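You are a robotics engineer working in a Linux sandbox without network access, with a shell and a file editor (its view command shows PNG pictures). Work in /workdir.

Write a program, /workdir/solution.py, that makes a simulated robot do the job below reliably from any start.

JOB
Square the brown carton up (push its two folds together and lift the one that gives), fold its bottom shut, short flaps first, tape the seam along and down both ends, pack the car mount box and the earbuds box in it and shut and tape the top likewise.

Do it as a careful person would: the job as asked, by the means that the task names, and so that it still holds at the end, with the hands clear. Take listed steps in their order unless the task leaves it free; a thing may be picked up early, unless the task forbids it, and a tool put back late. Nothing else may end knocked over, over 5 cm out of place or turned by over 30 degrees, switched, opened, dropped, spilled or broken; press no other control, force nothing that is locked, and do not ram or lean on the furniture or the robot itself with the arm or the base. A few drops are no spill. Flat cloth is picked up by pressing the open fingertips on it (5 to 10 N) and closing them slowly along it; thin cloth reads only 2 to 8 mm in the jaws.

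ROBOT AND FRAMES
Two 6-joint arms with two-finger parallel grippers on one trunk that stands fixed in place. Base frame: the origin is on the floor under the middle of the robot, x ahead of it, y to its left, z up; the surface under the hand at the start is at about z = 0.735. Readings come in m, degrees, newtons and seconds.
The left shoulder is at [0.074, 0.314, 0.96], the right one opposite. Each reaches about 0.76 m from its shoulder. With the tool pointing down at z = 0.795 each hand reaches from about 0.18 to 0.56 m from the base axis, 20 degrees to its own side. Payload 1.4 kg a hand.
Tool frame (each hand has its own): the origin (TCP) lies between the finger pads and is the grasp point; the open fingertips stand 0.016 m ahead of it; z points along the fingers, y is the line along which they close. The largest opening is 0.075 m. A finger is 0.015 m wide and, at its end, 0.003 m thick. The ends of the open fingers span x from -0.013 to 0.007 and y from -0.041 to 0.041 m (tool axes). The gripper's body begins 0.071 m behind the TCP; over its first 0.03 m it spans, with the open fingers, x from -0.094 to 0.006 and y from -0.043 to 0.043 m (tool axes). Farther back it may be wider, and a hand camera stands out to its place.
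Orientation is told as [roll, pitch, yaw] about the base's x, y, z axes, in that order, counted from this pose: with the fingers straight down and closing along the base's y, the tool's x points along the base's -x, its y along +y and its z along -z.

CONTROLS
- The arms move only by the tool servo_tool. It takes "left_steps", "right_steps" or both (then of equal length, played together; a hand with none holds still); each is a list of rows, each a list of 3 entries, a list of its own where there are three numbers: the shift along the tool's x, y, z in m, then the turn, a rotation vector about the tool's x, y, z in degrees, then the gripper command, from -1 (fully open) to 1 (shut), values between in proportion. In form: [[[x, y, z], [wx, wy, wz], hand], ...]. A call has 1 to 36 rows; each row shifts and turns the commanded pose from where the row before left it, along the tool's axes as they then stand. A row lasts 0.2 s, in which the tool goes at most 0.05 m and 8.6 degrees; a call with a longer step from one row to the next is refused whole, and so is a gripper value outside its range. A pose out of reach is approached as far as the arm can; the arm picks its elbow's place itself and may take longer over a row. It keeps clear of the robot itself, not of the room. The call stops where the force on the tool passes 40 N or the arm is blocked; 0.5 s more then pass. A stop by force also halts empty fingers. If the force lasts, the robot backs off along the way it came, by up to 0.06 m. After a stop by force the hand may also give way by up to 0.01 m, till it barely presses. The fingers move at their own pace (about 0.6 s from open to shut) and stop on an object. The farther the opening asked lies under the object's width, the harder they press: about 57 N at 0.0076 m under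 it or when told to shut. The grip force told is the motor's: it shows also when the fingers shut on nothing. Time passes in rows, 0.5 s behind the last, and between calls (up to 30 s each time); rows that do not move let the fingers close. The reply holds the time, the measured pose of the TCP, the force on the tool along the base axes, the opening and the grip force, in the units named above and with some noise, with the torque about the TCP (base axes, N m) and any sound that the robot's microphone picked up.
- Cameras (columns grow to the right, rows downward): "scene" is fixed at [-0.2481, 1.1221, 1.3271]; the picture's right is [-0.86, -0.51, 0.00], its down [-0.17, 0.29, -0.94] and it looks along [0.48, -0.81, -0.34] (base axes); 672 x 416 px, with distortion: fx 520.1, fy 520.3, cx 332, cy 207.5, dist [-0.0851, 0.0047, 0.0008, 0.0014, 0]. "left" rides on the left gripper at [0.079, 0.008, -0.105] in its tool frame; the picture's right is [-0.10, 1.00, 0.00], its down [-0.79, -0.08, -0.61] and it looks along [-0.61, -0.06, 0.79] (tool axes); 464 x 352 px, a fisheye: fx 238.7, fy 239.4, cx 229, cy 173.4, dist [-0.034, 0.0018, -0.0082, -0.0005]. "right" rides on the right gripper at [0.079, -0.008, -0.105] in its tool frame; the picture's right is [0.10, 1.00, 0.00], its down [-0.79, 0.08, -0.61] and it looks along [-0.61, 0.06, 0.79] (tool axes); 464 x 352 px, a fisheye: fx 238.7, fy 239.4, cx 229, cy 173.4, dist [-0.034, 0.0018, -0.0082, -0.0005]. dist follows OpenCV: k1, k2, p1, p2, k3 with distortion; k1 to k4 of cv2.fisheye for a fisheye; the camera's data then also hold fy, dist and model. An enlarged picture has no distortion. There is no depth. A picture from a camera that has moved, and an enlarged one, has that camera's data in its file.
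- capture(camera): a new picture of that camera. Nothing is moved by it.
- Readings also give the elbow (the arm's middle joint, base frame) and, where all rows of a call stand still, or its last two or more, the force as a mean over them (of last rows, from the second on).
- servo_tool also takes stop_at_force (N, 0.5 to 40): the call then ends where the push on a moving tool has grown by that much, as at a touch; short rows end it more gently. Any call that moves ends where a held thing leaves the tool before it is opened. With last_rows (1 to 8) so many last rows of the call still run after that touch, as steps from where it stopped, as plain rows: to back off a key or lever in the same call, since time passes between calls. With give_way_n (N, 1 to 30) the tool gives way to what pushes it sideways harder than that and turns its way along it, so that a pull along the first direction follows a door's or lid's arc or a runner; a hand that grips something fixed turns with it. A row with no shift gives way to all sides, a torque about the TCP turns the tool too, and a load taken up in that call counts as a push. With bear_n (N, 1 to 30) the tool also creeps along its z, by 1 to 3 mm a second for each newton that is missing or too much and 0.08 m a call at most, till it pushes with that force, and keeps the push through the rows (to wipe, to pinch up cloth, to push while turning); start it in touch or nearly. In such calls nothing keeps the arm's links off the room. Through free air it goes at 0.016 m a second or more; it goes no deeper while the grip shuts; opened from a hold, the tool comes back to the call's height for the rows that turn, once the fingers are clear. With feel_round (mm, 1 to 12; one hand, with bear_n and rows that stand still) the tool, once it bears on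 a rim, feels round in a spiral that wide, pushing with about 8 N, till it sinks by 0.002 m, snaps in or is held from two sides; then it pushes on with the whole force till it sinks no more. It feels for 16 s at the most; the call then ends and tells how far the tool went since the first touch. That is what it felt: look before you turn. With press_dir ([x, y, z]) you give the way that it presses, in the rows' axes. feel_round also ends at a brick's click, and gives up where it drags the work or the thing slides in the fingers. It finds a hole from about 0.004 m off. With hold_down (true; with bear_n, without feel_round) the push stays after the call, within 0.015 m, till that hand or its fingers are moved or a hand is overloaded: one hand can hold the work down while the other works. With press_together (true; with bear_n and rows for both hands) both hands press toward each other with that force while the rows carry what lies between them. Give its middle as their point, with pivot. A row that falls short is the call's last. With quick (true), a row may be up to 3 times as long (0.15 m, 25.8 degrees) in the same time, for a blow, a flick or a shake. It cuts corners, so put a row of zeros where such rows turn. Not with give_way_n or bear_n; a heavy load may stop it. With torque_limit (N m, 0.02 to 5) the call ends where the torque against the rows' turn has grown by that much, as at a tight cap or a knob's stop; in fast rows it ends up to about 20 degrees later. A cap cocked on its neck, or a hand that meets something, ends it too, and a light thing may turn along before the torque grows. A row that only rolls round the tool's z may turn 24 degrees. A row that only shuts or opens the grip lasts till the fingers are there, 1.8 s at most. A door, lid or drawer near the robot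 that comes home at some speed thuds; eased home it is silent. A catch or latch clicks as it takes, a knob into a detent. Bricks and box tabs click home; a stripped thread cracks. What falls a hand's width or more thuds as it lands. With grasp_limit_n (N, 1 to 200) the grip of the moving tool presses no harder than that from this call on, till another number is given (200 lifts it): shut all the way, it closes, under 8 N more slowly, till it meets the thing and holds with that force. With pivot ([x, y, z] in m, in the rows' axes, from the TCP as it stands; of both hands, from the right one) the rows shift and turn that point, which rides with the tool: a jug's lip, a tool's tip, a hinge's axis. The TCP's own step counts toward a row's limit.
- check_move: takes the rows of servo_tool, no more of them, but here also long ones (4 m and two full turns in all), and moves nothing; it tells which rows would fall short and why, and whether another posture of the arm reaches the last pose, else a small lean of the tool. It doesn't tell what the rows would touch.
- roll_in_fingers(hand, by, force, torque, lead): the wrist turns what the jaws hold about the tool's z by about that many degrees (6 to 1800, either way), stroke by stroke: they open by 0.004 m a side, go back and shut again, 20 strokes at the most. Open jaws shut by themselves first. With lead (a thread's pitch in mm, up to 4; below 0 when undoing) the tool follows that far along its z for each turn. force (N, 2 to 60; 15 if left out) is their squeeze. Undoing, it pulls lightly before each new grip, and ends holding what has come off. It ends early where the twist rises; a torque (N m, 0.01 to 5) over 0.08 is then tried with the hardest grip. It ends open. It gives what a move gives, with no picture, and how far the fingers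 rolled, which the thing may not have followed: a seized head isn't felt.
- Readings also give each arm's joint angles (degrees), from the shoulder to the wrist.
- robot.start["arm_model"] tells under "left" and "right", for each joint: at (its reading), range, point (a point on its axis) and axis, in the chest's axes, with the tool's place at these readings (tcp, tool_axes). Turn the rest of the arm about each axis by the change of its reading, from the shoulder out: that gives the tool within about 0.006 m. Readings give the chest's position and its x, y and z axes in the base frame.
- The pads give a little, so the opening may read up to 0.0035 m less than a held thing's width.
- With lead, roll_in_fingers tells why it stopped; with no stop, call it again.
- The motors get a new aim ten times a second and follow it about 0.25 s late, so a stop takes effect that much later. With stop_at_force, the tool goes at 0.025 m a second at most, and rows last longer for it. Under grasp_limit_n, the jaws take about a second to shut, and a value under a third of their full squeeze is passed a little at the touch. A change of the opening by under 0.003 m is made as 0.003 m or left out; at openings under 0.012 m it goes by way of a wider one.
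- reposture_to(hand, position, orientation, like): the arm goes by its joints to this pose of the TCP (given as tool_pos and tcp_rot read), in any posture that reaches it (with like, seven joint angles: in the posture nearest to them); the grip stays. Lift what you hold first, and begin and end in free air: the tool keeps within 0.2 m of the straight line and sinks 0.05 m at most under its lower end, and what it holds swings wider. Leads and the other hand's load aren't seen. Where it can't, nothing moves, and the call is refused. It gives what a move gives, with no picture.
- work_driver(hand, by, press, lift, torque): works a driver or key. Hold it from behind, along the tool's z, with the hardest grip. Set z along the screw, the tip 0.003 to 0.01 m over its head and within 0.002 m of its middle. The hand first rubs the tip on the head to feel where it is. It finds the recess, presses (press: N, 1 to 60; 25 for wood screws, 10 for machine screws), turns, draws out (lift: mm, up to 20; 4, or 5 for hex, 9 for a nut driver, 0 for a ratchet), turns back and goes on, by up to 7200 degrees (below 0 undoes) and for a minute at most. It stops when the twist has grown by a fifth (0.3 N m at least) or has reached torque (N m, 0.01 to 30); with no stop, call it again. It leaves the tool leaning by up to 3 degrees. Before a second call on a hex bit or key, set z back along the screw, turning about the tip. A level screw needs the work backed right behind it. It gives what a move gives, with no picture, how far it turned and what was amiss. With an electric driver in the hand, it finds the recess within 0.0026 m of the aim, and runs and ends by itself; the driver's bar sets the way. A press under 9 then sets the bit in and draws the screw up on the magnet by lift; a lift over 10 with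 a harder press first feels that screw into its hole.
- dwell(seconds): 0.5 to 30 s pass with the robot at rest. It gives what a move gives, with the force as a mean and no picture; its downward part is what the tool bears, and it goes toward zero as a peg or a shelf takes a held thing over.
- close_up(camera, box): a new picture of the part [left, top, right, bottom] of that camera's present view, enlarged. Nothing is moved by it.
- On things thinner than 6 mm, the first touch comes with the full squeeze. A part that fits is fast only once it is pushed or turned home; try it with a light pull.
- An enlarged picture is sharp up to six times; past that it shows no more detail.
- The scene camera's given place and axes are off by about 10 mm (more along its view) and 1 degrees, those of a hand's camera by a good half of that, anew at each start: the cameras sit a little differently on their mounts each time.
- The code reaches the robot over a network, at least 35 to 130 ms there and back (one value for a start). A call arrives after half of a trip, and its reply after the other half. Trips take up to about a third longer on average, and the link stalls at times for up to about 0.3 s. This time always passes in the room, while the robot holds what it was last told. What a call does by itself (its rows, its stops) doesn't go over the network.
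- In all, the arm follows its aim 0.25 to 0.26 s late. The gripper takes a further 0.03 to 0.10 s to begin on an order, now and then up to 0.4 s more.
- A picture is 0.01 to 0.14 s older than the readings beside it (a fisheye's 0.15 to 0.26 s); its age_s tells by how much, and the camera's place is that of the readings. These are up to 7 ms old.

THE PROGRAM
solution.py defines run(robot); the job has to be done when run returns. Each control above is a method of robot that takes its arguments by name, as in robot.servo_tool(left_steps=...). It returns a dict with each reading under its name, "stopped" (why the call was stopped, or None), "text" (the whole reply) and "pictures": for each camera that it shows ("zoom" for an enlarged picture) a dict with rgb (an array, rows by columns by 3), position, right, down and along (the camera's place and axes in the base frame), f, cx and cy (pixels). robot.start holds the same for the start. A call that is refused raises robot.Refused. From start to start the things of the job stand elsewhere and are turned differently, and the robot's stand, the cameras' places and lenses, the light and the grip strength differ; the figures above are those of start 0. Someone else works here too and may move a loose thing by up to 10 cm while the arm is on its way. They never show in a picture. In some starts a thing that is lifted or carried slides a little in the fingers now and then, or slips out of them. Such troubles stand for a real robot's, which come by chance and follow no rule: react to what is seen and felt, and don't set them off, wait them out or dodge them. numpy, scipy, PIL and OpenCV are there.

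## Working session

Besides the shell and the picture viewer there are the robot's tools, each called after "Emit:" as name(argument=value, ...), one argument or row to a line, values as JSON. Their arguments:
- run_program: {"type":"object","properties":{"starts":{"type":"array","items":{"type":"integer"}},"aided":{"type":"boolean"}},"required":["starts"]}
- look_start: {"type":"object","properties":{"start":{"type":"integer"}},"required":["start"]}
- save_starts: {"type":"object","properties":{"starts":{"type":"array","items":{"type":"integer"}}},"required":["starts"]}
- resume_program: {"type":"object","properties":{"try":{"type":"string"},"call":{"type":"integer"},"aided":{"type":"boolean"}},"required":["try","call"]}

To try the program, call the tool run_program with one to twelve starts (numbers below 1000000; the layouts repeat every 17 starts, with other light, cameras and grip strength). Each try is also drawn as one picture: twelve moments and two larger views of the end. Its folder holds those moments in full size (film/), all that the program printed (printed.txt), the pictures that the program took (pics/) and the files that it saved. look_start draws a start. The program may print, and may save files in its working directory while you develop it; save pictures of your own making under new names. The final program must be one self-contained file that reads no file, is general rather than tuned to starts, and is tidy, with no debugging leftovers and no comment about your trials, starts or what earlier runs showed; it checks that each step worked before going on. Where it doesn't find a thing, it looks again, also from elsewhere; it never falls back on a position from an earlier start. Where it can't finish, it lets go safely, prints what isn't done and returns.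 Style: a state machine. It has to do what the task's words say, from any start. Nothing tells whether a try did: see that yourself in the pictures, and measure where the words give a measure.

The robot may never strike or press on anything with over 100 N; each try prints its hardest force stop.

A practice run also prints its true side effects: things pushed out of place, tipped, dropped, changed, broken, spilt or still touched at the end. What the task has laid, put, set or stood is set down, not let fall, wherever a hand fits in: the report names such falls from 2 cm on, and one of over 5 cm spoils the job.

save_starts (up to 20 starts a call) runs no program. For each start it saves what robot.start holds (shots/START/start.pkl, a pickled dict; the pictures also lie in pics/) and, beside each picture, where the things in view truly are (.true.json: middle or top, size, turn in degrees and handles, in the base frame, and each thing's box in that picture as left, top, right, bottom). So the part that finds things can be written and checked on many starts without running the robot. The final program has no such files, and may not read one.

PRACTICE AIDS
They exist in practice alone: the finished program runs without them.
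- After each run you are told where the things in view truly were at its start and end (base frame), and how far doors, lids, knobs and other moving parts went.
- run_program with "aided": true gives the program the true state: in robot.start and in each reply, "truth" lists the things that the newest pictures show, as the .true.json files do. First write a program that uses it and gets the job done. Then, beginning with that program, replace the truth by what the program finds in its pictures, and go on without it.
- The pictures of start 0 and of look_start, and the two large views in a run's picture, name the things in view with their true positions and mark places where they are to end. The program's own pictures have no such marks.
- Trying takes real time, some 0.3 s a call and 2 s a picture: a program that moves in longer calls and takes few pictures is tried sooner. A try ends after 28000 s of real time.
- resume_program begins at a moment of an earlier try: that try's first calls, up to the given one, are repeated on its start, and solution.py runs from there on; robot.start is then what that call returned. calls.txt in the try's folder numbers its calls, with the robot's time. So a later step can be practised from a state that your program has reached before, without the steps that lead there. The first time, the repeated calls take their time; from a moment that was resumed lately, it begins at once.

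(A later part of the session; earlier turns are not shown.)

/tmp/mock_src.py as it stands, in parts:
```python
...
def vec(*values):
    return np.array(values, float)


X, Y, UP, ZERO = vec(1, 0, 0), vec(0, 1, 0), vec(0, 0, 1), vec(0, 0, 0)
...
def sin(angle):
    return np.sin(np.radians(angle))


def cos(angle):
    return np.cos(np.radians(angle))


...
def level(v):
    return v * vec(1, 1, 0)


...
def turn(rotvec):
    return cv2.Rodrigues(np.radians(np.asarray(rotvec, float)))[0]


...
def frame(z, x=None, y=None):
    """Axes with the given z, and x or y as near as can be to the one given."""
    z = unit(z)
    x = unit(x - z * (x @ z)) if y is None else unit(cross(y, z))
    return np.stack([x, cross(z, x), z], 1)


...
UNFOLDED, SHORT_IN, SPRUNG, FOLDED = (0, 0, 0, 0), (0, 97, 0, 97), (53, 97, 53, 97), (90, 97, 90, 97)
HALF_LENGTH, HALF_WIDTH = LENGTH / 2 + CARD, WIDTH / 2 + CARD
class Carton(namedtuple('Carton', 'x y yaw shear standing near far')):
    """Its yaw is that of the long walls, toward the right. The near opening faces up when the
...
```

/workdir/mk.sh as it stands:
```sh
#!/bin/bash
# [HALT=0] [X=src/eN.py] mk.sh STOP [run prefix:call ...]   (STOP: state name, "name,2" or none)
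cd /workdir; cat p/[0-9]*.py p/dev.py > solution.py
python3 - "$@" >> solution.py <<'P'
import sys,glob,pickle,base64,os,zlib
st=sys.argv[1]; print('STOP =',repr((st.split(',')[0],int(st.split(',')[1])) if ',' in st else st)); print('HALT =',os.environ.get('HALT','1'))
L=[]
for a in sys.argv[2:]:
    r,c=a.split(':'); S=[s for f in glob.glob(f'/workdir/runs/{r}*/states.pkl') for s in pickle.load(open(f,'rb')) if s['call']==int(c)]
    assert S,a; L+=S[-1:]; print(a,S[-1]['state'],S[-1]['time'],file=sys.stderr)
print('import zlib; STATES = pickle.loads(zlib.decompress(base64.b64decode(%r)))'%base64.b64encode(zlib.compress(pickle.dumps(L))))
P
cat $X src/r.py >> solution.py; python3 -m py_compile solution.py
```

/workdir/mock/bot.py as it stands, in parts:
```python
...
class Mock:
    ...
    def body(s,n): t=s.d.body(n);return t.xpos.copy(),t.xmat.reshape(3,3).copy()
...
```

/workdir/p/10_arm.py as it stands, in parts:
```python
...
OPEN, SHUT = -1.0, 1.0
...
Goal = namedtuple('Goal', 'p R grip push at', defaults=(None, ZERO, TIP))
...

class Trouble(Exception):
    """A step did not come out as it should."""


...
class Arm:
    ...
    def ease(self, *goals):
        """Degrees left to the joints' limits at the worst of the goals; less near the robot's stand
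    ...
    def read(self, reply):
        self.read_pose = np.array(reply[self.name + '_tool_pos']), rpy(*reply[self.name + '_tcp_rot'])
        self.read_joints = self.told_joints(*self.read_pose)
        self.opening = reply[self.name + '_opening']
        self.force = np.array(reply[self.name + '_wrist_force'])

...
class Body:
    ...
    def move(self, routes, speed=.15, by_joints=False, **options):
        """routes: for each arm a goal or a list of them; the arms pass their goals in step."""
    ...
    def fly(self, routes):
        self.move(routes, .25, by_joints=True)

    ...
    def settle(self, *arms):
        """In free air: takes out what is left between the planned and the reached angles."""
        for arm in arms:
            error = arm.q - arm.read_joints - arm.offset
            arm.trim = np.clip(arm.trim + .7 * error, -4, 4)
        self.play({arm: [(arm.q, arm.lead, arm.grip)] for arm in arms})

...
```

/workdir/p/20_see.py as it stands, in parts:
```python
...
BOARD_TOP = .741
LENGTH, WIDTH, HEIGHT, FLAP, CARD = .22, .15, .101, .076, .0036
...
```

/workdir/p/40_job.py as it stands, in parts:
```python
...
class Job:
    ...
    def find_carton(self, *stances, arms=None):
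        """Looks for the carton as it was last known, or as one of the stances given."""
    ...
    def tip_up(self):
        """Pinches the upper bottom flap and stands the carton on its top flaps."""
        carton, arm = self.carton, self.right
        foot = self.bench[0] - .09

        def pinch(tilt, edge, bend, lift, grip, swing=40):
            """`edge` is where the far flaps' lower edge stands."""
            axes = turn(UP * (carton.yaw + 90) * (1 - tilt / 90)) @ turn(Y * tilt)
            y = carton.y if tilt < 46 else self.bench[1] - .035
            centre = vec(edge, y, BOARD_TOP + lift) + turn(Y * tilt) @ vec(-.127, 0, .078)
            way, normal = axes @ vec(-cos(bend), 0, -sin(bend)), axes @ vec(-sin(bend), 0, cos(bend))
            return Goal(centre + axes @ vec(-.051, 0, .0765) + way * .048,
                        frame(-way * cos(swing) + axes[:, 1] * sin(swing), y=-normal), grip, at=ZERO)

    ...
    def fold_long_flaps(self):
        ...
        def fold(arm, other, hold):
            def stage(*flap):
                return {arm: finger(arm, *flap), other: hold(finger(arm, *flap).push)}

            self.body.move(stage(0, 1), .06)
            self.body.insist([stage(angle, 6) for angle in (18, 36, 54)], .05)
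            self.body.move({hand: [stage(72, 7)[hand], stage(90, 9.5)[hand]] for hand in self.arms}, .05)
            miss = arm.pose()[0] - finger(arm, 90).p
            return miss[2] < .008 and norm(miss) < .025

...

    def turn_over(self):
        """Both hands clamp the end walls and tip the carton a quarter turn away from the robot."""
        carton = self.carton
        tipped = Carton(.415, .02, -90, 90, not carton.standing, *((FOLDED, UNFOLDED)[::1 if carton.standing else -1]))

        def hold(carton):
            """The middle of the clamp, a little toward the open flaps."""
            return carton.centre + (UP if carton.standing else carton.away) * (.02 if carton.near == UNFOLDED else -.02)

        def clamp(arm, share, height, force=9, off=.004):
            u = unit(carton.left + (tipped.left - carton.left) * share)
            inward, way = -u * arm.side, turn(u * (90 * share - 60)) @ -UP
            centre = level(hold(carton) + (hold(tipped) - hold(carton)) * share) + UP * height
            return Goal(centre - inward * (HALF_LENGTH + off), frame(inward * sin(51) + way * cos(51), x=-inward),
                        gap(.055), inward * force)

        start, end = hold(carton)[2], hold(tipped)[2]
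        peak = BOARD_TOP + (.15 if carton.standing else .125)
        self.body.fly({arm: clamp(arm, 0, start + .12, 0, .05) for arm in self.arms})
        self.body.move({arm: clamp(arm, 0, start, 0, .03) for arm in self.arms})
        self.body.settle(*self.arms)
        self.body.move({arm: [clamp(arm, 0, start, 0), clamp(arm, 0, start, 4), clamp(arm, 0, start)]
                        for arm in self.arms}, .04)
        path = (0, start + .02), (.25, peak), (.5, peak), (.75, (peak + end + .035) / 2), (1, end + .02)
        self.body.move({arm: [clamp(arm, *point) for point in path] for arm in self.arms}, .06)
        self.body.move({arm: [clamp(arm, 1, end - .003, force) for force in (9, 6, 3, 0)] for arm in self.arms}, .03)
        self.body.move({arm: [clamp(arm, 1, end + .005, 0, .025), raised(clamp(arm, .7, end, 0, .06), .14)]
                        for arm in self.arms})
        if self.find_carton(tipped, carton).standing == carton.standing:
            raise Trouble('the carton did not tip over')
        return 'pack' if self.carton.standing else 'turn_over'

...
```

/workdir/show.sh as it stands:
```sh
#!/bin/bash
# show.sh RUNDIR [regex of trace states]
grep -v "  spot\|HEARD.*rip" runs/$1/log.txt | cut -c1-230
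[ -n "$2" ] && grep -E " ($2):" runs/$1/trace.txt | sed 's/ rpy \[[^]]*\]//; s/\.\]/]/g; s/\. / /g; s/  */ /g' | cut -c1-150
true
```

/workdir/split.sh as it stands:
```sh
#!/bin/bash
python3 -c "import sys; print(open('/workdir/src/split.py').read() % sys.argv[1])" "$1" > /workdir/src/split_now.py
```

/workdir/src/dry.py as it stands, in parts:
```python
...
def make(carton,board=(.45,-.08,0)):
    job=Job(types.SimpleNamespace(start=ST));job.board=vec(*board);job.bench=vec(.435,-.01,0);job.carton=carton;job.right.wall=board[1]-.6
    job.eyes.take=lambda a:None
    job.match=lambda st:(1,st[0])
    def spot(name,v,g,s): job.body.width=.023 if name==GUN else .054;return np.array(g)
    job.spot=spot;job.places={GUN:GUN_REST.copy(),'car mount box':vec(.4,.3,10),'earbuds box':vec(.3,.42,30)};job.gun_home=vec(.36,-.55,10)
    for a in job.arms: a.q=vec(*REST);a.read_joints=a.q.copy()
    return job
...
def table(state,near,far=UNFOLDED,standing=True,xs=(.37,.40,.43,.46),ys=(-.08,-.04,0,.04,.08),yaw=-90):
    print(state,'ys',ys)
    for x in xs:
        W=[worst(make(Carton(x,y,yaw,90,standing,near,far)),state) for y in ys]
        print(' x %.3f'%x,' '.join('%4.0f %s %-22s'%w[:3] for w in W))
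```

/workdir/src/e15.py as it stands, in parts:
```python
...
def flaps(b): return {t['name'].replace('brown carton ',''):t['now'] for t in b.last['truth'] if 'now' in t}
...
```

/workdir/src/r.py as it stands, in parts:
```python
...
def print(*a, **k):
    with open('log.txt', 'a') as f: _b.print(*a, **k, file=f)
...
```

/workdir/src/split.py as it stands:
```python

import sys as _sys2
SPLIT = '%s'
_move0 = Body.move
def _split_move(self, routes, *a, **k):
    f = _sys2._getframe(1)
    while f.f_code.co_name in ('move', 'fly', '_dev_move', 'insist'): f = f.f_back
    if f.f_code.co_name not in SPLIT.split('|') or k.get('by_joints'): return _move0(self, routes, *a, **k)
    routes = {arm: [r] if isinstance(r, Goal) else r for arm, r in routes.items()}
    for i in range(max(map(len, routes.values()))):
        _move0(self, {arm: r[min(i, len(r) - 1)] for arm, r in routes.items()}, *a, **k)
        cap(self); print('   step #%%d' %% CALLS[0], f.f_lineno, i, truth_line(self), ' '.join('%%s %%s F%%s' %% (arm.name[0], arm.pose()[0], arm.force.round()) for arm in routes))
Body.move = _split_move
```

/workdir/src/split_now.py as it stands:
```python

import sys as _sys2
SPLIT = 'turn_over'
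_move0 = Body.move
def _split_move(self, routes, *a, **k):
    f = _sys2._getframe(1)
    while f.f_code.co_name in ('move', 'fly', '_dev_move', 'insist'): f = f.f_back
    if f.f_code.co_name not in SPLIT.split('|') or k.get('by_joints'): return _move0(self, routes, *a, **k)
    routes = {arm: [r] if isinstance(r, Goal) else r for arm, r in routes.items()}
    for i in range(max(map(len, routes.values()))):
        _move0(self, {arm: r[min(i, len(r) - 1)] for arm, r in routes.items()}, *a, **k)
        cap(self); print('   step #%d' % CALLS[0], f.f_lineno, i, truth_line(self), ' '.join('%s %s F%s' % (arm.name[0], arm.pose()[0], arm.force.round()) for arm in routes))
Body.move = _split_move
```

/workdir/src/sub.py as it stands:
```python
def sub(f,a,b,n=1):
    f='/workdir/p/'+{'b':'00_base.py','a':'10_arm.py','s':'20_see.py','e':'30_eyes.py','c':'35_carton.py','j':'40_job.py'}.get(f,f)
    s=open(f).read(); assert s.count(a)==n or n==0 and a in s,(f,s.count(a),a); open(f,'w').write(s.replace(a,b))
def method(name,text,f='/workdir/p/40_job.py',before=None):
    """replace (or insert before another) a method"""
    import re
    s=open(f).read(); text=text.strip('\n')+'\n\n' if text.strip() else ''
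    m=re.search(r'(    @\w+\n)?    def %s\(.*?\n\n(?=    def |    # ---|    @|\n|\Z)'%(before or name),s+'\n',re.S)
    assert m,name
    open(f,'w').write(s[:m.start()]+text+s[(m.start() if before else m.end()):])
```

```bash
cd /workdir && sed -n 358,385p p/40_job.py; cat > /tmp/a.py <<'E'
exec(open('/workdir/src/dry.py').read())
job=make(Carton(.43,-.0,-90,90,True,FOLDED,UNFOLDED))
for flip in (1,-1):
  for a,lean in ((-68,60),(-60,67),(-50,72),(-35,76)):
    print('flip',flip,'a',a,'lean',lean, 'zc %.2f'%(cos(a)*cos(lean)))
    for z in (.825,.868,.92):
      row=[]
      for y in (-.07,0,.07):
        for x in (.33,.36,.39,.42,.45,.48,.52):
            e=[]
            for arm in job.arms:
                u=Y; inward=-u*arm.side; way=turn(u*a)@-UP
                zz=inward*sin(lean)+way*cos(lean)
                g=Goal(vec(x,y,z)-inward*.117,frame(zz,x=(-inward*cos(lean)+way*sin(lean))*flip)); e.append(arm.ease(g))
            row.append('%4d'%min(e))
        row.append(' |')
      print(z,''.join(row))
E
python3 /tmp/a.py
```

```text
            return Goal(centre + axes @ vec(-.051, 0, .0765) + way * .048,
                        frame(-way * cos(swing) + axes[:, 1] * sin(swing), y=-normal), grip, at=ZERO)

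        edge = carton.x + .127
        hold = pinch(0, edge, -22, -.004, OPEN, 30)
        behind = hold._replace(p=hold.p - hold.R[:, 2] * .06)
        self.body.fly({self.left: self.left.posture(REST), arm: raised(behind, .05)})
        self.body.move({arm: raised(behind, -.02)})
        self.body.move({arm: [raised(hold, -.012), hold]}, .075)
        self.body.grip(arm, SHUT, 5)
        self.body.move({arm: [pinch(20, edge - .025, -18, -.005, SHUT), pinch(45, foot + .08, -15, .004, SHUT),
                              pinch(50, foot, -15, .006, SHUT), pinch(50, foot, -15, -.018, SHUT),
                              pinch(72, foot, -5, -.016, SHUT)]}, .07)
        self.body.grip(arm, .45, 3)
        upright = pinch(92, foot, 12, -.005, .45)
        self.body.move({arm: [pinch(82, foot, 5, -.005, .45), upright]}, .05)
        self.body.move({arm: upright._replace(p=upright.p - upright.R[:, 2] * .08 + UP * .01)})
        standing = Carton(*self.bench[:2], -90, 98, True, UNFOLDED, UNFOLDED)
        if not self.find_carton(standing, carton).standing:
            raise Trouble('the carton did not come to stand')
        return 'fold_short_flaps'

    # ------------------------------------------------------------ states: shutting an opening

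    def fold_short_flaps(self):
        """Presses them far down into the carton, so that they spring back to level."""
        carton = self.carton

flip 1 a -68 lean 60 zc 0.19
0.825  -31 -22 -13  -6   0   6  14 | -43 -27 -16  -6   0   7  16 | -31 -22 -13  -6   0   6  14 |
0.868  -15  -7   0   5  10  16  22 | -23  -9   0   6  12  17  24 | -15  -7   0   5  10  16  22 |
0.92    0   4  10  17  23  24  24 |  -3   3   9  16  23  30  32 |   0   4  10  17  23  24  24 |
flip 1 a -60 lean 67 zc 0.20
0.825  -21 -11  -3   3  10  15  16 | -20  -7   1   9  16  22  25 | -21 -11  -3   3  10  15  16 |
0.868   -4   3   9  13  15  15  16 |   0   7  14  21  26  26  25 |  -4   3   9  13  15  15  16 |
0.92    1   7  10  13  15  15  16 |   2   9  15  22  26  26  25 |   1   7  10  13  15  15  16 |
flip 1 a -50 lean 72 zc 0.20
0.825  -21 -12  -5  -1   2   5   8 |   4  13  20  19  19  19  18 | -21 -12  -5  -1   2   5   8 |
0.868  -21 -12  -5  -1   2   5   8 |   6  13  20  19  19  19  18 | -21 -12  -5  -1   2   5   8 |
0.92  -21 -12  -5  -1   2   5   8 |   9  16  20  19  19  19  18 | -21 -12  -5  -1   2   5   8 |
flip 1 a -35 lean 76 zc 0.20
0.825  -33 -26 -20 -15 -11  -8  -4 |  14  14  14  13  13  13  13 | -33 -26 -20 -15 -11  -8  -4 |
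0.868  -33 -26 -20 -15 -11  -8  -4 |  14  14  14  13  13  13  13 | -33 -26 -20 -15 -11  -8  -4 |
0.92  -33 -26 -20 -15 -11  -8  -4 |  14  14  14  13  13  13  13 | -33 -26 -20 -15 -11  -8  -4 |
flip -1 a -68 lean 60 zc 0.19
0.825  -19 -10  -3   3  10  16  19 | -14  -5   2   9  15  21  27 | -19 -10  -3   3  10  16  19 |
0.868   -9  -1   5  11  17  18  19 |  -2   5  11  17  23  27  27 |  -9  -1   5  11  17  18  19 |
0.92    9  14  16  17  18  18  19 |  10  17  24  27  27  27  27 |   9  14  16  17  18  18  19 |
flip -1 a -60 lean 67 zc 0.20
0.825   -9   0   6  11  12  12  13 |   4  11  18  20  20  20  20 |  -9   0   6  11  12  12  13 |
0.868    0   8  11  11  12  12  13 |  15  20  20  20  20  20  20 |   0   8  11  11  12  12  13 |
0.92    9  10  11  11  12  12  13 |  17  20  20  20  20  20  20 |   9  10  11  11  12  12  13 |
flip -1 a -50 lean 72 zc 0.20
0.825    0   7   9   9   9  10  10 |  15  15  15  15  15  15  15 |   0   7   9   9   9  10  10 |
0.868    8   9   9   9   9  10  10 |  15  15  15  15  15  15  15 |   8   9   9   9   9  10  10 |
0.92    9   9   9   9   9  10  10 |  15  15  15  15  15  15  15 |   9   9   9   9   9  10  10 |
flip -1 a -35 lean 76 zc 0.20
0.825    0   1   3   4   5   6   8 |  11  11  11  11  11  11  11 |   0   1   3   4   5   6   8 |
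0.868    0   1   3   4   5   6   8 |  11  11  11  11  11  11  11 |   0   1   3   4   5   6   8 |
0.92    0   1   3   4   5   6   8 |  11  11  11  11  11  11  11 |   0   1   3   4   5   6   8 |
```

```bash
cd /workdir && cat > /tmp/e.py <<'E'
exec(open('/workdir/src/sub.py').read())
method('turn_over', '''    def turn_over(self):
        """Two fingertips on the end walls make an axle, on which the carton swings onto its side.
        They only hold there with the hands nearly level."""
        carton = self.carton
        lying = Carton(self.bench[0] + .025, self.bench[1] - .01, -90, 90, False, FOLDED, UNFOLDED)

        def clamp(axle, u, force=7, off=.004):
            way = turn(u * -60) @ -UP
            return {arm: Goal(axle + u * arm.side * (HALF_LENGTH + off), frame(way * cos(67) - u * arm.side * sin(67), x=way),
                              SHUT, -u * arm.side * force) for arm in self.arms}

        def rolled(tilt, lift=0, **options):
            foot = vec(lying.x - .127, lying.y, BOARD_TOP + lift)
            return clamp(foot + turn(Y * tilt) @ vec(-.125, 0, .129), lying.left, **options)

        axle, u = carton.centre - carton.away * .046 + UP * .002, carton.left
        self.body.fly(clamp(axle + UP * .1, u, 0, .05))
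        self.body.move(clamp(axle, u, 0, .025))
        self.body.settle(*self.arms)
        self.body.move(in_turn(clamp(axle, u, 0), clamp(axle, u)), .04)
        self.body.move(in_turn(clamp(axle + vec(.02, 0, .035), u), clamp(axle + vec(.025, 0, .06), u), rolled(60, .01)), .04)
        self.body.move(in_turn(rolled(70), rolled(80, -.002), rolled(90, -.005), rolled(90, -.005, force=0)), .04)
        self.body.move(in_turn(rolled(90, force=0, off=.03), rolled(90, .12, force=0, off=.06)))
        if self.find_carton(lying, carton).standing:
            raise Trouble('the carton did not tip over')
        return 'tip_up'
''')
sub('a', '''class Trouble(Exception):''', '''def in_turn(*stages):
    """Each arm's route through stages that hold a goal for each arm."""
    return {arm: [stage[arm] for stage in stages] for arm in stages[0]}


class Trouble(Exception):''')
sub('j', '''        """Pinches the upper bottom flap and stands the carton on its top flaps."""
        carton, arm = self.carton, self.right
        foot = self.bench[0] - .09
''', '''        """Pinches the upper flap on the robot's side and stands the carton on its other end."""
        carton, arm = self.carton, self.right
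        foot, depth = self.bench[0] - .09, HEIGHT / 2 + (FLAP if carton.near == UNFOLDED else CARD)
''')
sub('j', '''"""`edge` is where the far flaps' lower edge stands."""''', '''"""`edge` is where the lower edge of the other end stands."""''')
sub('j', "vec(-.127, 0, .078)", "vec(-depth, 0, .078)")
sub('j', "edge = carton.x + .127", "edge = carton.x + depth")
sub('j', '''standing = Carton(*self.bench[:2], -90, 98, True, UNFOLDED, UNFOLDED)''', '''standing = Carton(*self.bench[:2], -90, 94, True, UNFOLDED, carton.near)''')
sub('j', '''            raise Trouble('the carton did not come to stand')
        return 'fold_short_flaps\'''', '''            raise Trouble('the carton did not come to stand')
        return 'fold_short_flaps' if carton.near == UNFOLDED else 'pack\'''')
sub('j', '''self.body.move({hand: [stage(72, 7)[hand], stage(90, 9.5)[hand]] for hand in self.arms}, .05)''', '''self.body.move(in_turn(stage(72, 7), stage(90, 9.5)), .05)''')
E
python3 /tmp/e.py; cat src/dry.py | head -60
```

```text
"""kinematic dry run: margins of every planned point"""
import glob,pickle,types,sys,os
for f in sorted(glob.glob('/workdir/p/[0-9]*.py')): exec(open(f).read())
np.set_printoptions(precision=3,suppress=True,linewidth=220)
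ST=pickle.load(open('/workdir/shots/0/start.pkl','rb'))
LOG=[]
_j=Arm.joints
def where():
    f=sys._getframe(2)
    while f and (f.f_code.co_name in('move','fly','leg','duration','<listcomp>','<genexpr>','<dictcomp>','joints','play','insist','settle','grip','max') ): f=f.f_back
    return '%s:%d'%(f.f_code.co_name,f.f_lineno)
def joints(s,g):
    LOG.append((s.ease(g),s.name[0],where(),g.p.round(3),angles(g.R).round(),_j(s,g).round()));return _j(s,g)
Arm.joints=joints
def play(s,plans,**o):
    for a,pl in plans.items():
        a.q,a.lead,a.grip=pl[-1];a.read_joints=a.q.copy();a.opening=(1-a.grip)/2*.075
        if o.get('grasp_limit_n') and a.grip==SHUT: a.opening=s.width
    s.time+=len(pl)*.2+.7;s.sounds+='rip'
Body.play=play;Body.wait=lambda s,t:setattr(s,'time',s.time+t)
def make(carton,board=(.45,-.08,0)):
    job=Job(types.SimpleNamespace(start=ST));job.board=vec(*board);job.bench=vec(.435,-.01,0);job.carton=carton;job.right.wall=board[1]-.6
    job.eyes.take=lambda a:None
    job.match=lambda st:(1,st[0])
    def spot(name,v,g,s): job.body.width=.023 if name==GUN else .054;return np.array(g)
    job.spot=spot;job.places={GUN:GUN_REST.copy(),'car mount box':vec(.4,.3,10),'earbuds box':vec(.3,.42,30)};job.gun_home=vec(.36,-.55,10)
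    for a in job.arms: a.q=vec(*REST);a.read_joints=a.q.copy()
    return job
def worst(job,state):
    del LOG[:]
    try: getattr(job,state)()
    except Trouble as t: print('T',t,end=' ')
    return min([l for l in LOG if 'find_c' not in l[2]],key=lambda l:l[0])
def table(state,near,far=UNFOLDED,standing=True,xs=(.37,.40,.43,.46),ys=(-.08,-.04,0,.04,.08),yaw=-90):
    print(state,'ys',ys)
    for x in xs:
        W=[worst(make(Carton(x,y,yaw,90,standing,near,far)),state) for y in ys]
        print(' x %.3f'%x,' '.join('%4.0f %s %-22s'%w[:3] for w in W))
```

```bash
cd /workdir && cat > /tmp/a.py <<'E'
exec(open('/workdir/src/dry.py').read())
table('turn_over',FOLDED,xs=(.39,.41,.43,.46,.49))
table('tip_up',FOLDED,UNFOLDED,False,xs=(.43,.46,.49))
table('tip_up',UNFOLDED,UNFOLDED,False,xs=(.41,.43,.46))
table('tape',SPRUNG,UNFOLDED,xs=(.37,.40,.43,.46,.49))
table('tape',SPRUNG,FOLDED,xs=(.37,.40,.43,.46,.49))
table('pack',UNFOLDED,FOLDED)
E
python3 /tmp/a.py; ./split.sh "turn_over|tip_up";  X=src/split_now.py ./mk.sh fold_short_flaps 066_start3:277
```

```text
turn_over ys (-0.08, -0.04, 0, 0.04, 0.08)
 x 0.390  -60 r turn_over:591           -14 r turn_over:591             4 l turn_over:594           -14 l turn_over:591           -60 l turn_over:591         
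 x 0.410  -55 r turn_over:591            -8 r turn_over:592             8 l turn_over:594            -8 l turn_over:592           -55 l turn_over:592         
 x 0.430  -46 r turn_over:591            -3 r turn_over:592            13 l turn_over:594            -3 l turn_over:592           -46 l turn_over:592         
 x 0.460  -34 r turn_over:591             3 r turn_over:591            13 r turn_over:597             3 l turn_over:591           -34 l turn_over:591         
 x 0.490  -24 r turn_over:592             7 r turn_over:592            13 r turn_over:597             7 l turn_over:591           -24 l turn_over:591         
tip_up ys (-0.08, -0.04, 0, 0.04, 0.08)
 x 0.430   -0 r tip_up:366                4 r tip_up:365                4 r tip_up:365                4 r tip_up:366                4 r tip_up:365            
 x 0.460    2 r tip_up:365               10 r tip_up:365               18 l tip_up:364               18 l tip_up:364               18 l tip_up:364            
 x 0.490    6 r tip_up:365               13 r tip_up:366               18 l tip_up:364               18 l tip_up:364               18 l tip_up:364            
tip_up ys (-0.08, -0.04, 0, 0.04, 0.08)
 x 0.410   -2 r tip_up:365               -2 r tip_up:365               -2 r tip_up:365               -2 r tip_up:365               -2 r tip_up:365            
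 x 0.430   -0 r tip_up:366                4 r tip_up:365                4 r tip_up:365                4 r tip_up:366                4 r tip_up:365            
 x 0.460    2 r tip_up:365               10 r tip_up:365               18 l tip_up:364               18 l tip_up:364               18 l tip_up:364            
tape ys (-0.08, -0.04, 0, 0.04, 0.08)
 x 0.370   18 r rest:190                 18 r rest:190                 18 r rest:190                 18 r rest:190                 13 l tape:477              
 x 0.400   18 r rest:190                 18 r rest:190                 18 r rest:190                 15 l tape:477                 11 l tape:477              
 x 0.430   17 l tape:477                 17 l tape:477                 15 l tape:477                 12 l tape:477                  8 l tape:478              
 x 0.460    9 l tape:477                 10 l tape:477                  9 l tape:477                  7 l tape:478                  3 l tape:477              
 x 0.490  -23 l tape:477                -14 l tape:477                 -1 l tape:477                 -2 l tape:477                 -5 l tape:477              
tape ys (-0.08, -0.04, 0, 0.04, 0.08)
 x 0.370   17 r roll:511                 12 r roll:511                  8 r roll:511                  6 r roll:511                  6 r roll:511              
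 x 0.400   18 r rest:190                 17 r roll:511                 13 r roll:511                 12 r roll:511                 12 r roll:511              
 x 0.430   18 r rest:190                 18 r rest:190                 18 r rest:190                 18 r roll:511                 18 r roll:511              
 x 0.460   18 r rest:190                 18 r rest:190                 18 r rest:190                 18 r rest:190                 18 r rest:190              
 x 0.490   18 r rest:190                 18 r rest:190                 18 r rest:190                 18 r rest:190                 16 l tape:477              
pack ys (-0.08, -0.04, 0, 0.04, 0.08)
 x 0.370   -5 l pack:620                  7 l pack:620                 12 l pack:620                 16 l pack:620                 18 l rest:190              
 x 0.400  -19 l pack:620                  3 l pack:620                 10 l pack:620                 15 l pack:620                 18 l pack:620              
 x 0.430  -32 l pack:620                 -7 l pack:620                  6 l pack:620                 12 l pack:620                 16 l pack:620              
 x 0.460  -49 l let_go:155              -29 l let_go:155               -1 l let_go:157                8 l pack:620                 13 l pack:620              066_start3:277 turn_over 480.1
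```

Emit:
resume_program(
  try="066_start3",
  call=277,
  aided=true,
)

```text
start 3: the program ran to its end; ended at 600 s after 103 calls; force stops 0; side effects: none; picture: runs/073_start3/film.png
truly, at the start (base frame, m): brown carton middle [0.328, -0.148, 0.743], turned -90.0 degrees; car mount box middle [0.257, 0.044, 0.765], turned -131.0 degrees; brown carton inside top [0.284, -0.148, 0.819], turned -90.0 degrees; earbuds box middle [0.46, 0.151, 0.757], turned 121.0 degrees; brown carton back wall middle [0.329, -0.298, 0.752], turned to 178.0 degrees (shut 90.0, open 0.0); packing board middle [0.378, -0.223, 0.738], turned -90.0 degrees; brown carton back bottom flap middle [0.24, -0.298, 0.752], turned to 0.0 degrees (shut 90.0, open 0.0); brown carton back top flap middle [0.417, -0.297, 0.752], turned to 0.0 degrees (shut 90.0, open 0.0); brown carton left wall middle [0.328, -0.113, 0.749], turned to 2.0 degrees (shut 90.0, open 0.0); brown carton front bottom flap middle [0.24, -0.148, 0.743], turned to 0.0 degrees (shut 90.0, open 0.0); brown carton front top flap middle [0.417, -0.148, 0.743], turned to 0.0 degrees (shut 90.0, open 0.0); brown carton left bottom flap middle [0.243, -0.113, 0.749], turned to 0.0 degrees (shut 90.0, open 0.0); brown carton left top flap middle [0.413, -0.112, 0.749], turned to 0.0 degrees (shut 90.0, open 0.0); short pink lead middle [0.419, 0.588, 0.737]; narrow pink plug middle [0.502, 0.569, 0.739], turned -90.0 degrees; short blue lead middle [0.419, 0.673, 0.737]
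truly, at the end (base frame, m): brown carton middle [0.335, -0.039, 0.793], turned 84.0 degrees; car mount box middle [0.397, -0.04, 0.769], turned -96.0 degrees; earbuds box middle [0.401, -0.042, 0.809], turned 83.0 degrees; brown carton left top flap middle [0.4, -0.155, 0.878], turned to 0.0 degrees (shut 90.0, open 0.0); brown carton right top flap middle [0.423, 0.067, 0.878], turned to 0.0 degrees (shut 90.0, open 0.0); brown carton front top flap middle [0.335, -0.039, 0.882], turned to 0.7 degrees (shut 90.0, open 0.0); brown carton back top flap middle [0.488, -0.049, 0.882], turned to -0.1 degrees (shut 90.0, open 0.0); brown carton left wall middle [0.4, -0.155, 0.793], turned to 87.6 degrees (shut 90.0, open 0.0); brown carton right wall middle [0.423, 0.067, 0.793], turned to 87.6 degrees (shut 90.0, open 0.0); brown carton left bottom flap middle [0.403, -0.117, 0.747], turned to 89.9 degrees (shut 90.0, open 0.0); brown carton back wall middle [0.488, -0.049, 0.793], turned to 92.4 degrees (shut 90.0, open 0.0); brown carton right bottom flap middle [0.421, 0.029, 0.747], turned to 89.9 degrees (shut 90.0, open 0.0); packing board middle [0.379, -0.223, 0.738], turned -90.0 degrees; red tape gun middle [0.426, -0.361, 0.77], turned 55.0 degrees; brown carton back bottom flap middle [0.45, -0.045, 0.743], turned to 90.1 degrees (shut 90.0, open 0.0)
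truly, parts that move: brown carton back wall turns from 90 (shut) to 0 (open) degrees: 178 at the start, 92.4 to 178 on the way, 92.4 at the end; brown carton back bottom flap turns from 90 (shut) to 0 (open) degrees: 0 at the start, 0 to 90.3 on the way, 90.1 at the end; brown carton back top flap turns from 90 (shut) to 0 (open) degrees: 0 at the start, -10.7 to 9.2 on the way, -0.1 at the end; brown carton left wall turns from 90 (shut) to 0 (open) degrees: 2 at the start, 2 to 87.6 on the way, 87.6 at the end; brown carton front bottom flap turns from 90 (shut) to 0 (open) degrees: 0 at the start, 0 to 90.3 on the way, 90.2 at the end; brown carton front top flap turns from 90 (shut) to 0 (open) degrees: 0 at the start, 0 to 4.2 on the way, 0.7 at the end; brown carton left bottom flap turns from 90 (shut) to 0 (open) degrees: 0 at the start, 0 to 90.4 on the way, 89.9 at the end; brown carton left top flap turns from 90 (shut) to 0 (open) degrees: 0 at the start, 0 to 0 on the way, 0 at the end
```

```bash
cd /workdir && ./show.sh 073_start3 "pack|pick|let_go" | sed "s/{'kb.*}//; s/ q \[.*//"
```

```text
== turn_over t=480 call 277
   step #280 1427 0 TRUE [ 0.438 -0.04   0.867] yaw 87 top [-0.  0. -1.] wall 88  l [0.398 0.1   0.865] F[0. 2. 2.] r [ 0.381 -0.178  0.868] F[-0. -3.  4.]
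   step #283 1429 0 TRUE [ 0.438 -0.04   0.867] yaw 87 top [-0.  0. -1.] wall 88  l [0.399 0.081 0.867] F[-0.  1.  2.] r [ 0.383 -0.154  0.869] F[ 2. -2.  1.]
   step #285 1429 1 TRUE [ 0.438 -0.041  0.868] yaw 86 top [-0.  0. -1.] wall 88  l [0.397 0.077 0.869] F[-0.  6.  3.] r [ 0.38  -0.15   0.869] F[-2. -7.  1.]
   step #287 1430 0 TRUE [ 0.454 -0.04   0.887] yaw 86 top [-0.36  0.03 -0.93] wall 88  l [0.42  0.077 0.908] F[-0.  5. -4.] r [ 0.401 -0.15   0.907] F[-1. -5. -3.]
   step #289 1430 1 TRUE [ 0.438 -0.038  0.89 ] yaw 86 top [-0.79  0.07 -0.61] wall 88  l [0.424 0.077 0.934] F[ 2.  4. -4.] r [ 0.404 -0.15   0.929] F[-2. -6. -2.]
   step #291 1430 2 TRUE [ 0.402 -0.035  0.882] yaw 91 top [-0.81  0.   -0.58] wall 88  l [0.38  0.08  0.925] F[ 4.  6. -3.] r [ 0.378 -0.149  0.923] F[-0. -3. -0.]
   step #293 1431 0 TRUE [ 0.428 -0.035  0.864] yaw 90 top [-0.9   0.02 -0.44] wall 88  l [0.415 0.079 0.912] F[-3.  6.  3.] r [ 0.41  -0.148  0.909] F[-3. -5.  3.]
   step #295 1431 1 TRUE [ 0.442 -0.036  0.841] yaw 90 top [-0.98  0.   -0.22] wall 88  l [0.441 0.079 0.889] F[-2.  6.  4.] r [ 0.437 -0.148  0.891] F[-2. -6.  0.]
   step #297 1431 2 TRUE [ 0.453 -0.036  0.821] yaw 91 top [-1.   -0.01  0.02] wall 88  l [0.464 0.079 0.868] F[-2.  6.  3.] r [ 0.462 -0.148  0.871] F[-3. -5.  2.]
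   step #299 1431 3 TRUE [ 0.452 -0.036  0.82 ] yaw 91 top [-1.   -0.01  0.  ] wall 88  l [0.468 0.085 0.863] F[-2. -0.  3.] r [ 0.466 -0.154  0.865] F[-4. -0.  2.]
   step #301 1432 0 TRUE [ 0.452 -0.036  0.82 ] yaw 91 top [-1.   -0.01  0.  ] wall 88  l [0.464 0.109 0.871] F[ 1. -1. -5.] r [ 0.466 -0.178  0.872] F[ 1. -0.  1.]
   step #303 1432 1 TRUE [ 0.452 -0.036  0.82 ] yaw 91 top [-1.   -0.01  0.  ] wall 88  l [0.464 0.14  0.992] F[ 0. -0. -2.] r [ 0.464 -0.208  0.986] F[ 2. -2. -1.]
  see #306 q=0.79 (0.450 -0.035 yaw -89 sh 92 ly (90, 97, 90, 97)) 1.5s TRUE [ 0.452 -0.036  0.82 ] yaw 91 top [-1.   -0.01 -0.  ] wall 88 
== tip_up t=506 call 306
   step #309 1200 0 TRUE [ 0.452 -0.036  0.82 ] yaw 91 top [-1.   -0.01 -0.  ] wall 88  r [ 0.32  -0.061  0.908] F[-0.  0.  3.]
   step #311 1201 0 TRUE [ 0.452 -0.036  0.82 ] yaw 91 top [-1.   -0.01 -0.  ] wall 88  r [ 0.366 -0.03   0.896] F[-2. -2.  2.]
   step #313 1201 1 TRUE [ 0.452 -0.036  0.82 ] yaw 91 top [-1.   -0.01 -0.  ] wall 88  r [ 0.367 -0.03   0.909] F[-2. -1. -3.]
   step #316 1203 0 TRUE [ 0.467 -0.034  0.838] yaw 96 top [-0.89 -0.12  0.43] wall 88 {'kt': -7, 'ft': 1, 'rb': 90} r [ 0.416 -0.034  0.952] F[-1. -0. -1.]
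   step #318 1203 1 TRUE [ 0.427 -0.022  0.838] yaw 95 top [-0.53 -0.14  0.84] wall 88  r [ 0.442 -0.027  0.959] F[-4. -2. -2.]
   step #320 1203 2 TRUE [ 0.356 -0.047  0.837] yaw 94 top [-0.44 -0.14  0.89] wall 88  r [ 0.382 -0.05   0.956] F[ 2.  1. -2.]
   step #322 1203 3 TRUE [ 0.356 -0.047  0.832] yaw 95 top [-0.38 -0.15  0.91] wall 88  r [ 0.386 -0.05   0.946] F[-2. -1.  1.]
   step #324 1203 4 TRUE [ 0.385 -0.047  0.812] yaw 92 top [-0.05 -0.14  0.99] wall 88  r [ 0.449 -0.05   0.909] F[-5. -2.  1.]
   step #327 1208 0 TRUE [ 0.388 -0.043  0.796] yaw 90 top [0.03 0.   1.  ] wall 88  r [ 0.475 -0.049  0.899] F[-4.  0. -0.]
   step #329 1208 1 TRUE [ 0.4   -0.043  0.808] yaw 90 top [0.22 0.   0.98] wall 88  r [ 0.499 -0.047  0.877] F[-6. -1.  0.]
   step #331 1209 0 TRUE [ 0.411 -0.044  0.793] yaw 84 top [-0.  0.  1.] wall 88  r [ 0.488 -0.1    0.945] F[ 0.  1. -3.]
  see #334 q=0.87 (0.408 -0.044 yaw -95 sh 89 UP (0, 0, 0, 0)) 0.8s TRUE [ 0.411 -0.044  0.793] yaw 84 top [-0.  0.  1.] wall 88 
== pack t=535 call 334
  see #357 q=0.85 (0.410 -0.043 yaw -96 sh 89 UP (0, 0, 0, 0)) 0.7s TRUE [ 0.411 -0.044  0.793] yaw 84 top [ 0. -0.  1.] wall 88 {'fb': 90, 'lb': 90, 'rb': 90}
== pack t=569 call 357
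  see #380 q=0.84 (0.410 -0.043 yaw -96 sh 89 UP (0, 0, 0, 0)) 0.7s TRUE [ 0.411 -0.044  0.793] yaw 84 top [ 0. -0.  1.] wall 88 {'fb': 90, 'lb': 90, 'rb': 90}
== fold_short_flaps t=600 call 380
#341 t=544 pick:961 l n=1 p [0.226 0.114 0.798] err [-1 -2 0] rot [-0 0 -0] F [ 2 -1 2] o 0.074 L2/0
#343 t=548 pick:963 l n=6 p [0.224 0.112 0.774] err [-1 -1 1] rot [-1 0 0] F [-0 1 3] o 0.054 L2/0
#347 t=556 pack:1456 l n=1 p [ 0.402 -0.043 0.956] err [2 1 1] rot [ 0 -0 0] F [-5 8 -6] o 0.054 L1/0
#350 t=560 let_go:991 l n=1 p [ 0.398 -0.043 0.758] err [-1 -0 -7] rot [ 0 1 -0] F [ 6 -5 -2] o 0.054 L6/0
#353 t=564 let_go:996 l n=4 p [ 0.396 -0.041 0.748] err [-4 2 3] rot [ 0 1 -0] F [-0 -0 1] o 0.075 L19/1
#364 t=577 pick:961 l n=1 p [0.433 0.219 0.777] err [-7 1 -5] rot [ 1 1 -0] F [-3 1 0] o 0.075 L4/0
#366 t=581 pick:963 l n=6 p [0.436 0.219 0.754] err [-3 1 -3] rot [1 1 0] F [-1 0 2] o 0.053 L5/0
#370 t=588 pack:1456 l n=1 p [ 0.401 -0.041 0.954] err [ 1 1 -1] rot [ 0 0 -0] F [ 2 -0 0] o 0.053 L1/0
#373 t=591 let_go:991 l n=1 p [ 0.398 -0.041 0.807] err [-1 1 -6] rot [ 0 1 -0] F [-4 4 -2] o 0.053 L1/0
#376 t=596 let_go:996 l n=4 p [ 0.4 -0.042 0.794] err [-0 1 2] rot [-0 0 -0] F [ 3 -1 0] o 0.075 L14/1
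```

```bash
cd /workdir && cat > /tmp/e.py <<'E'
exec(open('/workdir/src/sub.py').read())
method('turn_over', '''    def turn_over(self):
        """Two fingertips on the end walls make an axle, on which the carton swings onto its side.
        They only hold there with the hands nearly level."""
        carton = self.carton
        lying = Carton(self.bench[0] + .025, .02, -90, 90, False, FOLDED, UNFOLDED)
        axle = carton.centre - carton.away * .046 + UP * .002

        def clamp(arm, slant, p, stance, force=7, off=.004):
            inward = -stance.left * arm.side
            axes = frame(inward * cos(slant) + stance.away * sin(slant) - UP * .2, x=stance.away - UP * .5)
            return Goal(p - inward * (HALF_LENGTH + off), axes, SHUT, inward * force)

        def rolled(tilt, lift=0):
            return vec(lying.x - .127, lying.y, BOARD_TOP + lift) + turn(Y * tilt) @ vec(-.125, 0, .129), lying

        def go(*stages, speed=.04):
            self.body.move({arm: [clamp(arm, slants[arm], *stage) for stage in stages] for arm in self.arms}, speed)

        slants = {arm: max(range(14, 34, 3), key=lambda slant: arm.ease(
            clamp(arm, slant, axle, carton, 0, .025), clamp(arm, slant, *rolled(60)))) for arm in self.arms}
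        self.body.fly({arm: clamp(arm, slants[arm], axle + UP * .1, carton, 0, .03) for arm in self.arms})
        go((axle, carton, 0, .025), speed=.15)
        self.body.settle(*self.arms)
        go((axle, carton, 0), (axle, carton), (axle + vec(.02, 0, .035), carton), (axle + vec(.025, 0, .06), carton))
        go(rolled(60, .01), rolled(70), rolled(80, -.002), rolled(90, -.005), (*rolled(90, -.005), 0))
        go((*rolled(90), 0, .025), (*rolled(90, .12), 0, .035), speed=.15)
        if self.find_carton(lying, carton).standing:
            raise Trouble('the carton did not tip over')
        return 'tip_up'
''')
sub('j', '''        foot, depth = self.bench[0] - .09, HEIGHT / 2 + (FLAP if carton.near == UNFOLDED else CARD)
''', '''        shut, foot = carton.near == FOLDED, self.bench[0] - .09
        depth, hang, aside = (HEIGHT / 2 + CARD, 60, .005) if shut else (HEIGHT / 2 + FLAP, 50, self.bench[1] - .035)
''')
sub('j', '''            y = carton.y if tilt < 46 else self.bench[1] - .035
            centre = vec(edge, y, BOARD_TOP + lift)''', '''            centre = vec(edge, carton.y if tilt < 46 else aside, BOARD_TOP + lift)''')
sub('j', '''pinch(50, foot, -15, .006, SHUT), pinch(50, foot, -15, -.018, SHUT),''', '''pinch(hang, foot, -15, .006, SHUT), pinch(hang, foot, -15, -.018, SHUT),''')
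sub('j', '''standing = Carton(*self.bench[:2], -90, 94, True, UNFOLDED, carton.near)''', '''standing = Carton(self.bench[0], aside + .025, -90, 94, True, UNFOLDED, carton.near)''')
sub('j', '''return 'fold_short_flaps' if carton.near == UNFOLDED else 'pack\'''', '''return 'pack' if shut else 'fold_short_flaps\'''')
E
python3 /tmp/e.py; cat > /tmp/a.py <<'E'
exec(open('/workdir/src/dry.py').read())
table('turn_over',FOLDED,xs=(.37,.39,.41,.43,.46,.49))
table('tip_up',FOLDED,UNFOLDED,False,xs=(.43,.46,.49))
E
python3 /tmp/a.py; ./mk.sh none 073_start3:380
```

```text
turn_over ys (-0.08, -0.04, 0, 0.04, 0.08)
 x 0.370   -5 r turn_over:595            -1 r turn_over:595             1 l go:591                   -1 l turn_over:595            -5 l turn_over:595         
 x 0.390   -0 r go:591                    1 l go:591                    1 l go:591                    3 l turn_over:595            -0 l go:591                
 x 0.410    1 l go:591                    1 l go:591                    1 l go:591                    6 l go:591                    4 l go:591                
 x 0.430    1 l go:591                    1 l go:591                   11 l go:591                   11 l go:591                    8 l go:591                
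 x 0.460    8 r turn_over:595            10 r turn_over:595            11 l go:591                   10 l turn_over:595             8 l turn_over:595         
 x 0.490   11 l go:591                   11 l go:591                   11 l go:591                   12 l turn_over:595            10 l go:591                
tip_up ys (-0.08, -0.04, 0, 0.04, 0.08)
 x 0.430   -0 r tip_up:366                4 r tip_up:365                4 r tip_up:365                4 r tip_up:366                4 r tip_up:365            
 x 0.460    2 r tip_up:365               10 r tip_up:365               18 l tip_up:364               18 l tip_up:364               18 l tip_up:364            
 x 0.490    6 r tip_up:365               13 r tip_up:366               18 l tip_up:364               18 l tip_up:364               18 l tip_up:364            073_start3:380 fold_short_flaps 599.8
```

Emit:
resume_program(
  try="073_start3",
  call=380,
  aided=true,
)

```text
start 3: the program ran to its end; ended at 794 s after 114 calls; force stops 0; side effects: none; picture: runs/074_start3/film.png
truly, at the start (base frame, m): brown carton middle [0.328, -0.148, 0.743], turned -90.0 degrees; car mount box middle [0.257, 0.044, 0.765], turned -131.0 degrees; brown carton inside top [0.284, -0.148, 0.819], turned -90.0 degrees; earbuds box middle [0.46, 0.151, 0.757], turned 121.0 degrees; brown carton back wall middle [0.329, -0.298, 0.752], turned to 178.0 degrees (shut 90.0, open 0.0); packing board middle [0.378, -0.223, 0.738], turned -90.0 degrees; brown carton back bottom flap middle [0.24, -0.298, 0.752], turned to 0.0 degrees (shut 90.0, open 0.0); brown carton back top flap middle [0.417, -0.297, 0.752], turned to 0.0 degrees (shut 90.0, open 0.0); brown carton left wall middle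 [0.328, -0.113, 0.749], turned to 2.0 degrees (shut 90.0, open 0.0); brown carton front bottom flap middle [0.24, -0.148, 0.743], turned to 0.0 degrees (shut 90.0, open 0.0); brown carton front top flap middle [0.417, -0.148, 0.743], turned to 0.0 degrees (shut 90.0, open 0.0); brown carton left bottom flap middle [0.243, -0.113, 0.749], turned to 0.0 degrees (shut 90.0, open 0.0); brown carton left top flap middle [0.413, -0.112, 0.749], turned to 0.0 degrees (shut 90.0, open 0.0); short pink lead middle [0.419, 0.588, 0.737]; narrow pink plug middle [0.502, 0.569, 0.739], turned -90.0 degrees; short blue lead middle [0.419, 0.673, 0.737]
truly, at the end (base frame, m): brown carton middle [0.55, -0.04, 0.793], turned -106.0 degrees; brown carton right top flap middle [0.453, -0.092, 0.833], turned to 100.2 degrees (shut 90.0, open 0.0); brown carton back top flap middle [0.437, -0.013, 0.844], turned to 90.4 degrees (shut 90.0, open 0.0); brown carton left top flap middle [0.497, 0.05, 0.833], turned to 100.9 degrees (shut 90.0, open 0.0); brown carton right wall middle [0.444, -0.129, 0.793], turned to 87.6 degrees (shut 90.0, open 0.0); brown carton front top flap middle [0.513, -0.029, 0.844], turned to 90.6 degrees (shut 90.0, open 0.0); brown carton back wall middle [0.401, -0.003, 0.793], turned to 92.4 degrees (shut 90.0, open 0.0); brown carton left wall middle [0.506, 0.086, 0.793], turned to 87.6 degrees (shut 90.0, open 0.0); packing board middle [0.379, -0.223, 0.738], turned -90.0 degrees; red tape gun middle [0.425, -0.358, 0.77], turned 55.0 degrees
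truly, parts that move: brown carton back wall turns from 90 (shut) to 0 (open) degrees: 178 at the start, 92.4 to 178 on the way, 92.4 at the end; brown carton back bottom flap turns from 90 (shut) to 0 (open) degrees: 0 at the start, 0 to 90.3 on the way, 90 at the end; brown carton back top flap turns from 90 (shut) to 0 (open) degrees: 0 at the start, -10.7 to 90.6 on the way, 90.4 at the end; brown carton left wall turns from 90 (shut) to 0 (open) degrees: 2 at the start, 2 to 87.6 on the way, 87.6 at the end; brown carton front bottom flap turns from 90 (shut) to 0 (open) degrees: 0 at the start, 0 to 90.3 on the way, 90 at the end; brown carton front top flap turns from 90 (shut) to 0 (open) degrees: 0 at the start, 0 to 90.6 on the way, 90.6 at the end; brown carton left bottom flap turns from 90 (shut) to 0 (open) degrees: 0 at the start, 0 to 90.4 on the way, 89.7 at the end; brown carton left top flap turns from 90 (shut) to 0 (open) degrees: 0 at the start, 0 to 167.3 on the way, 100.9 at the end
```

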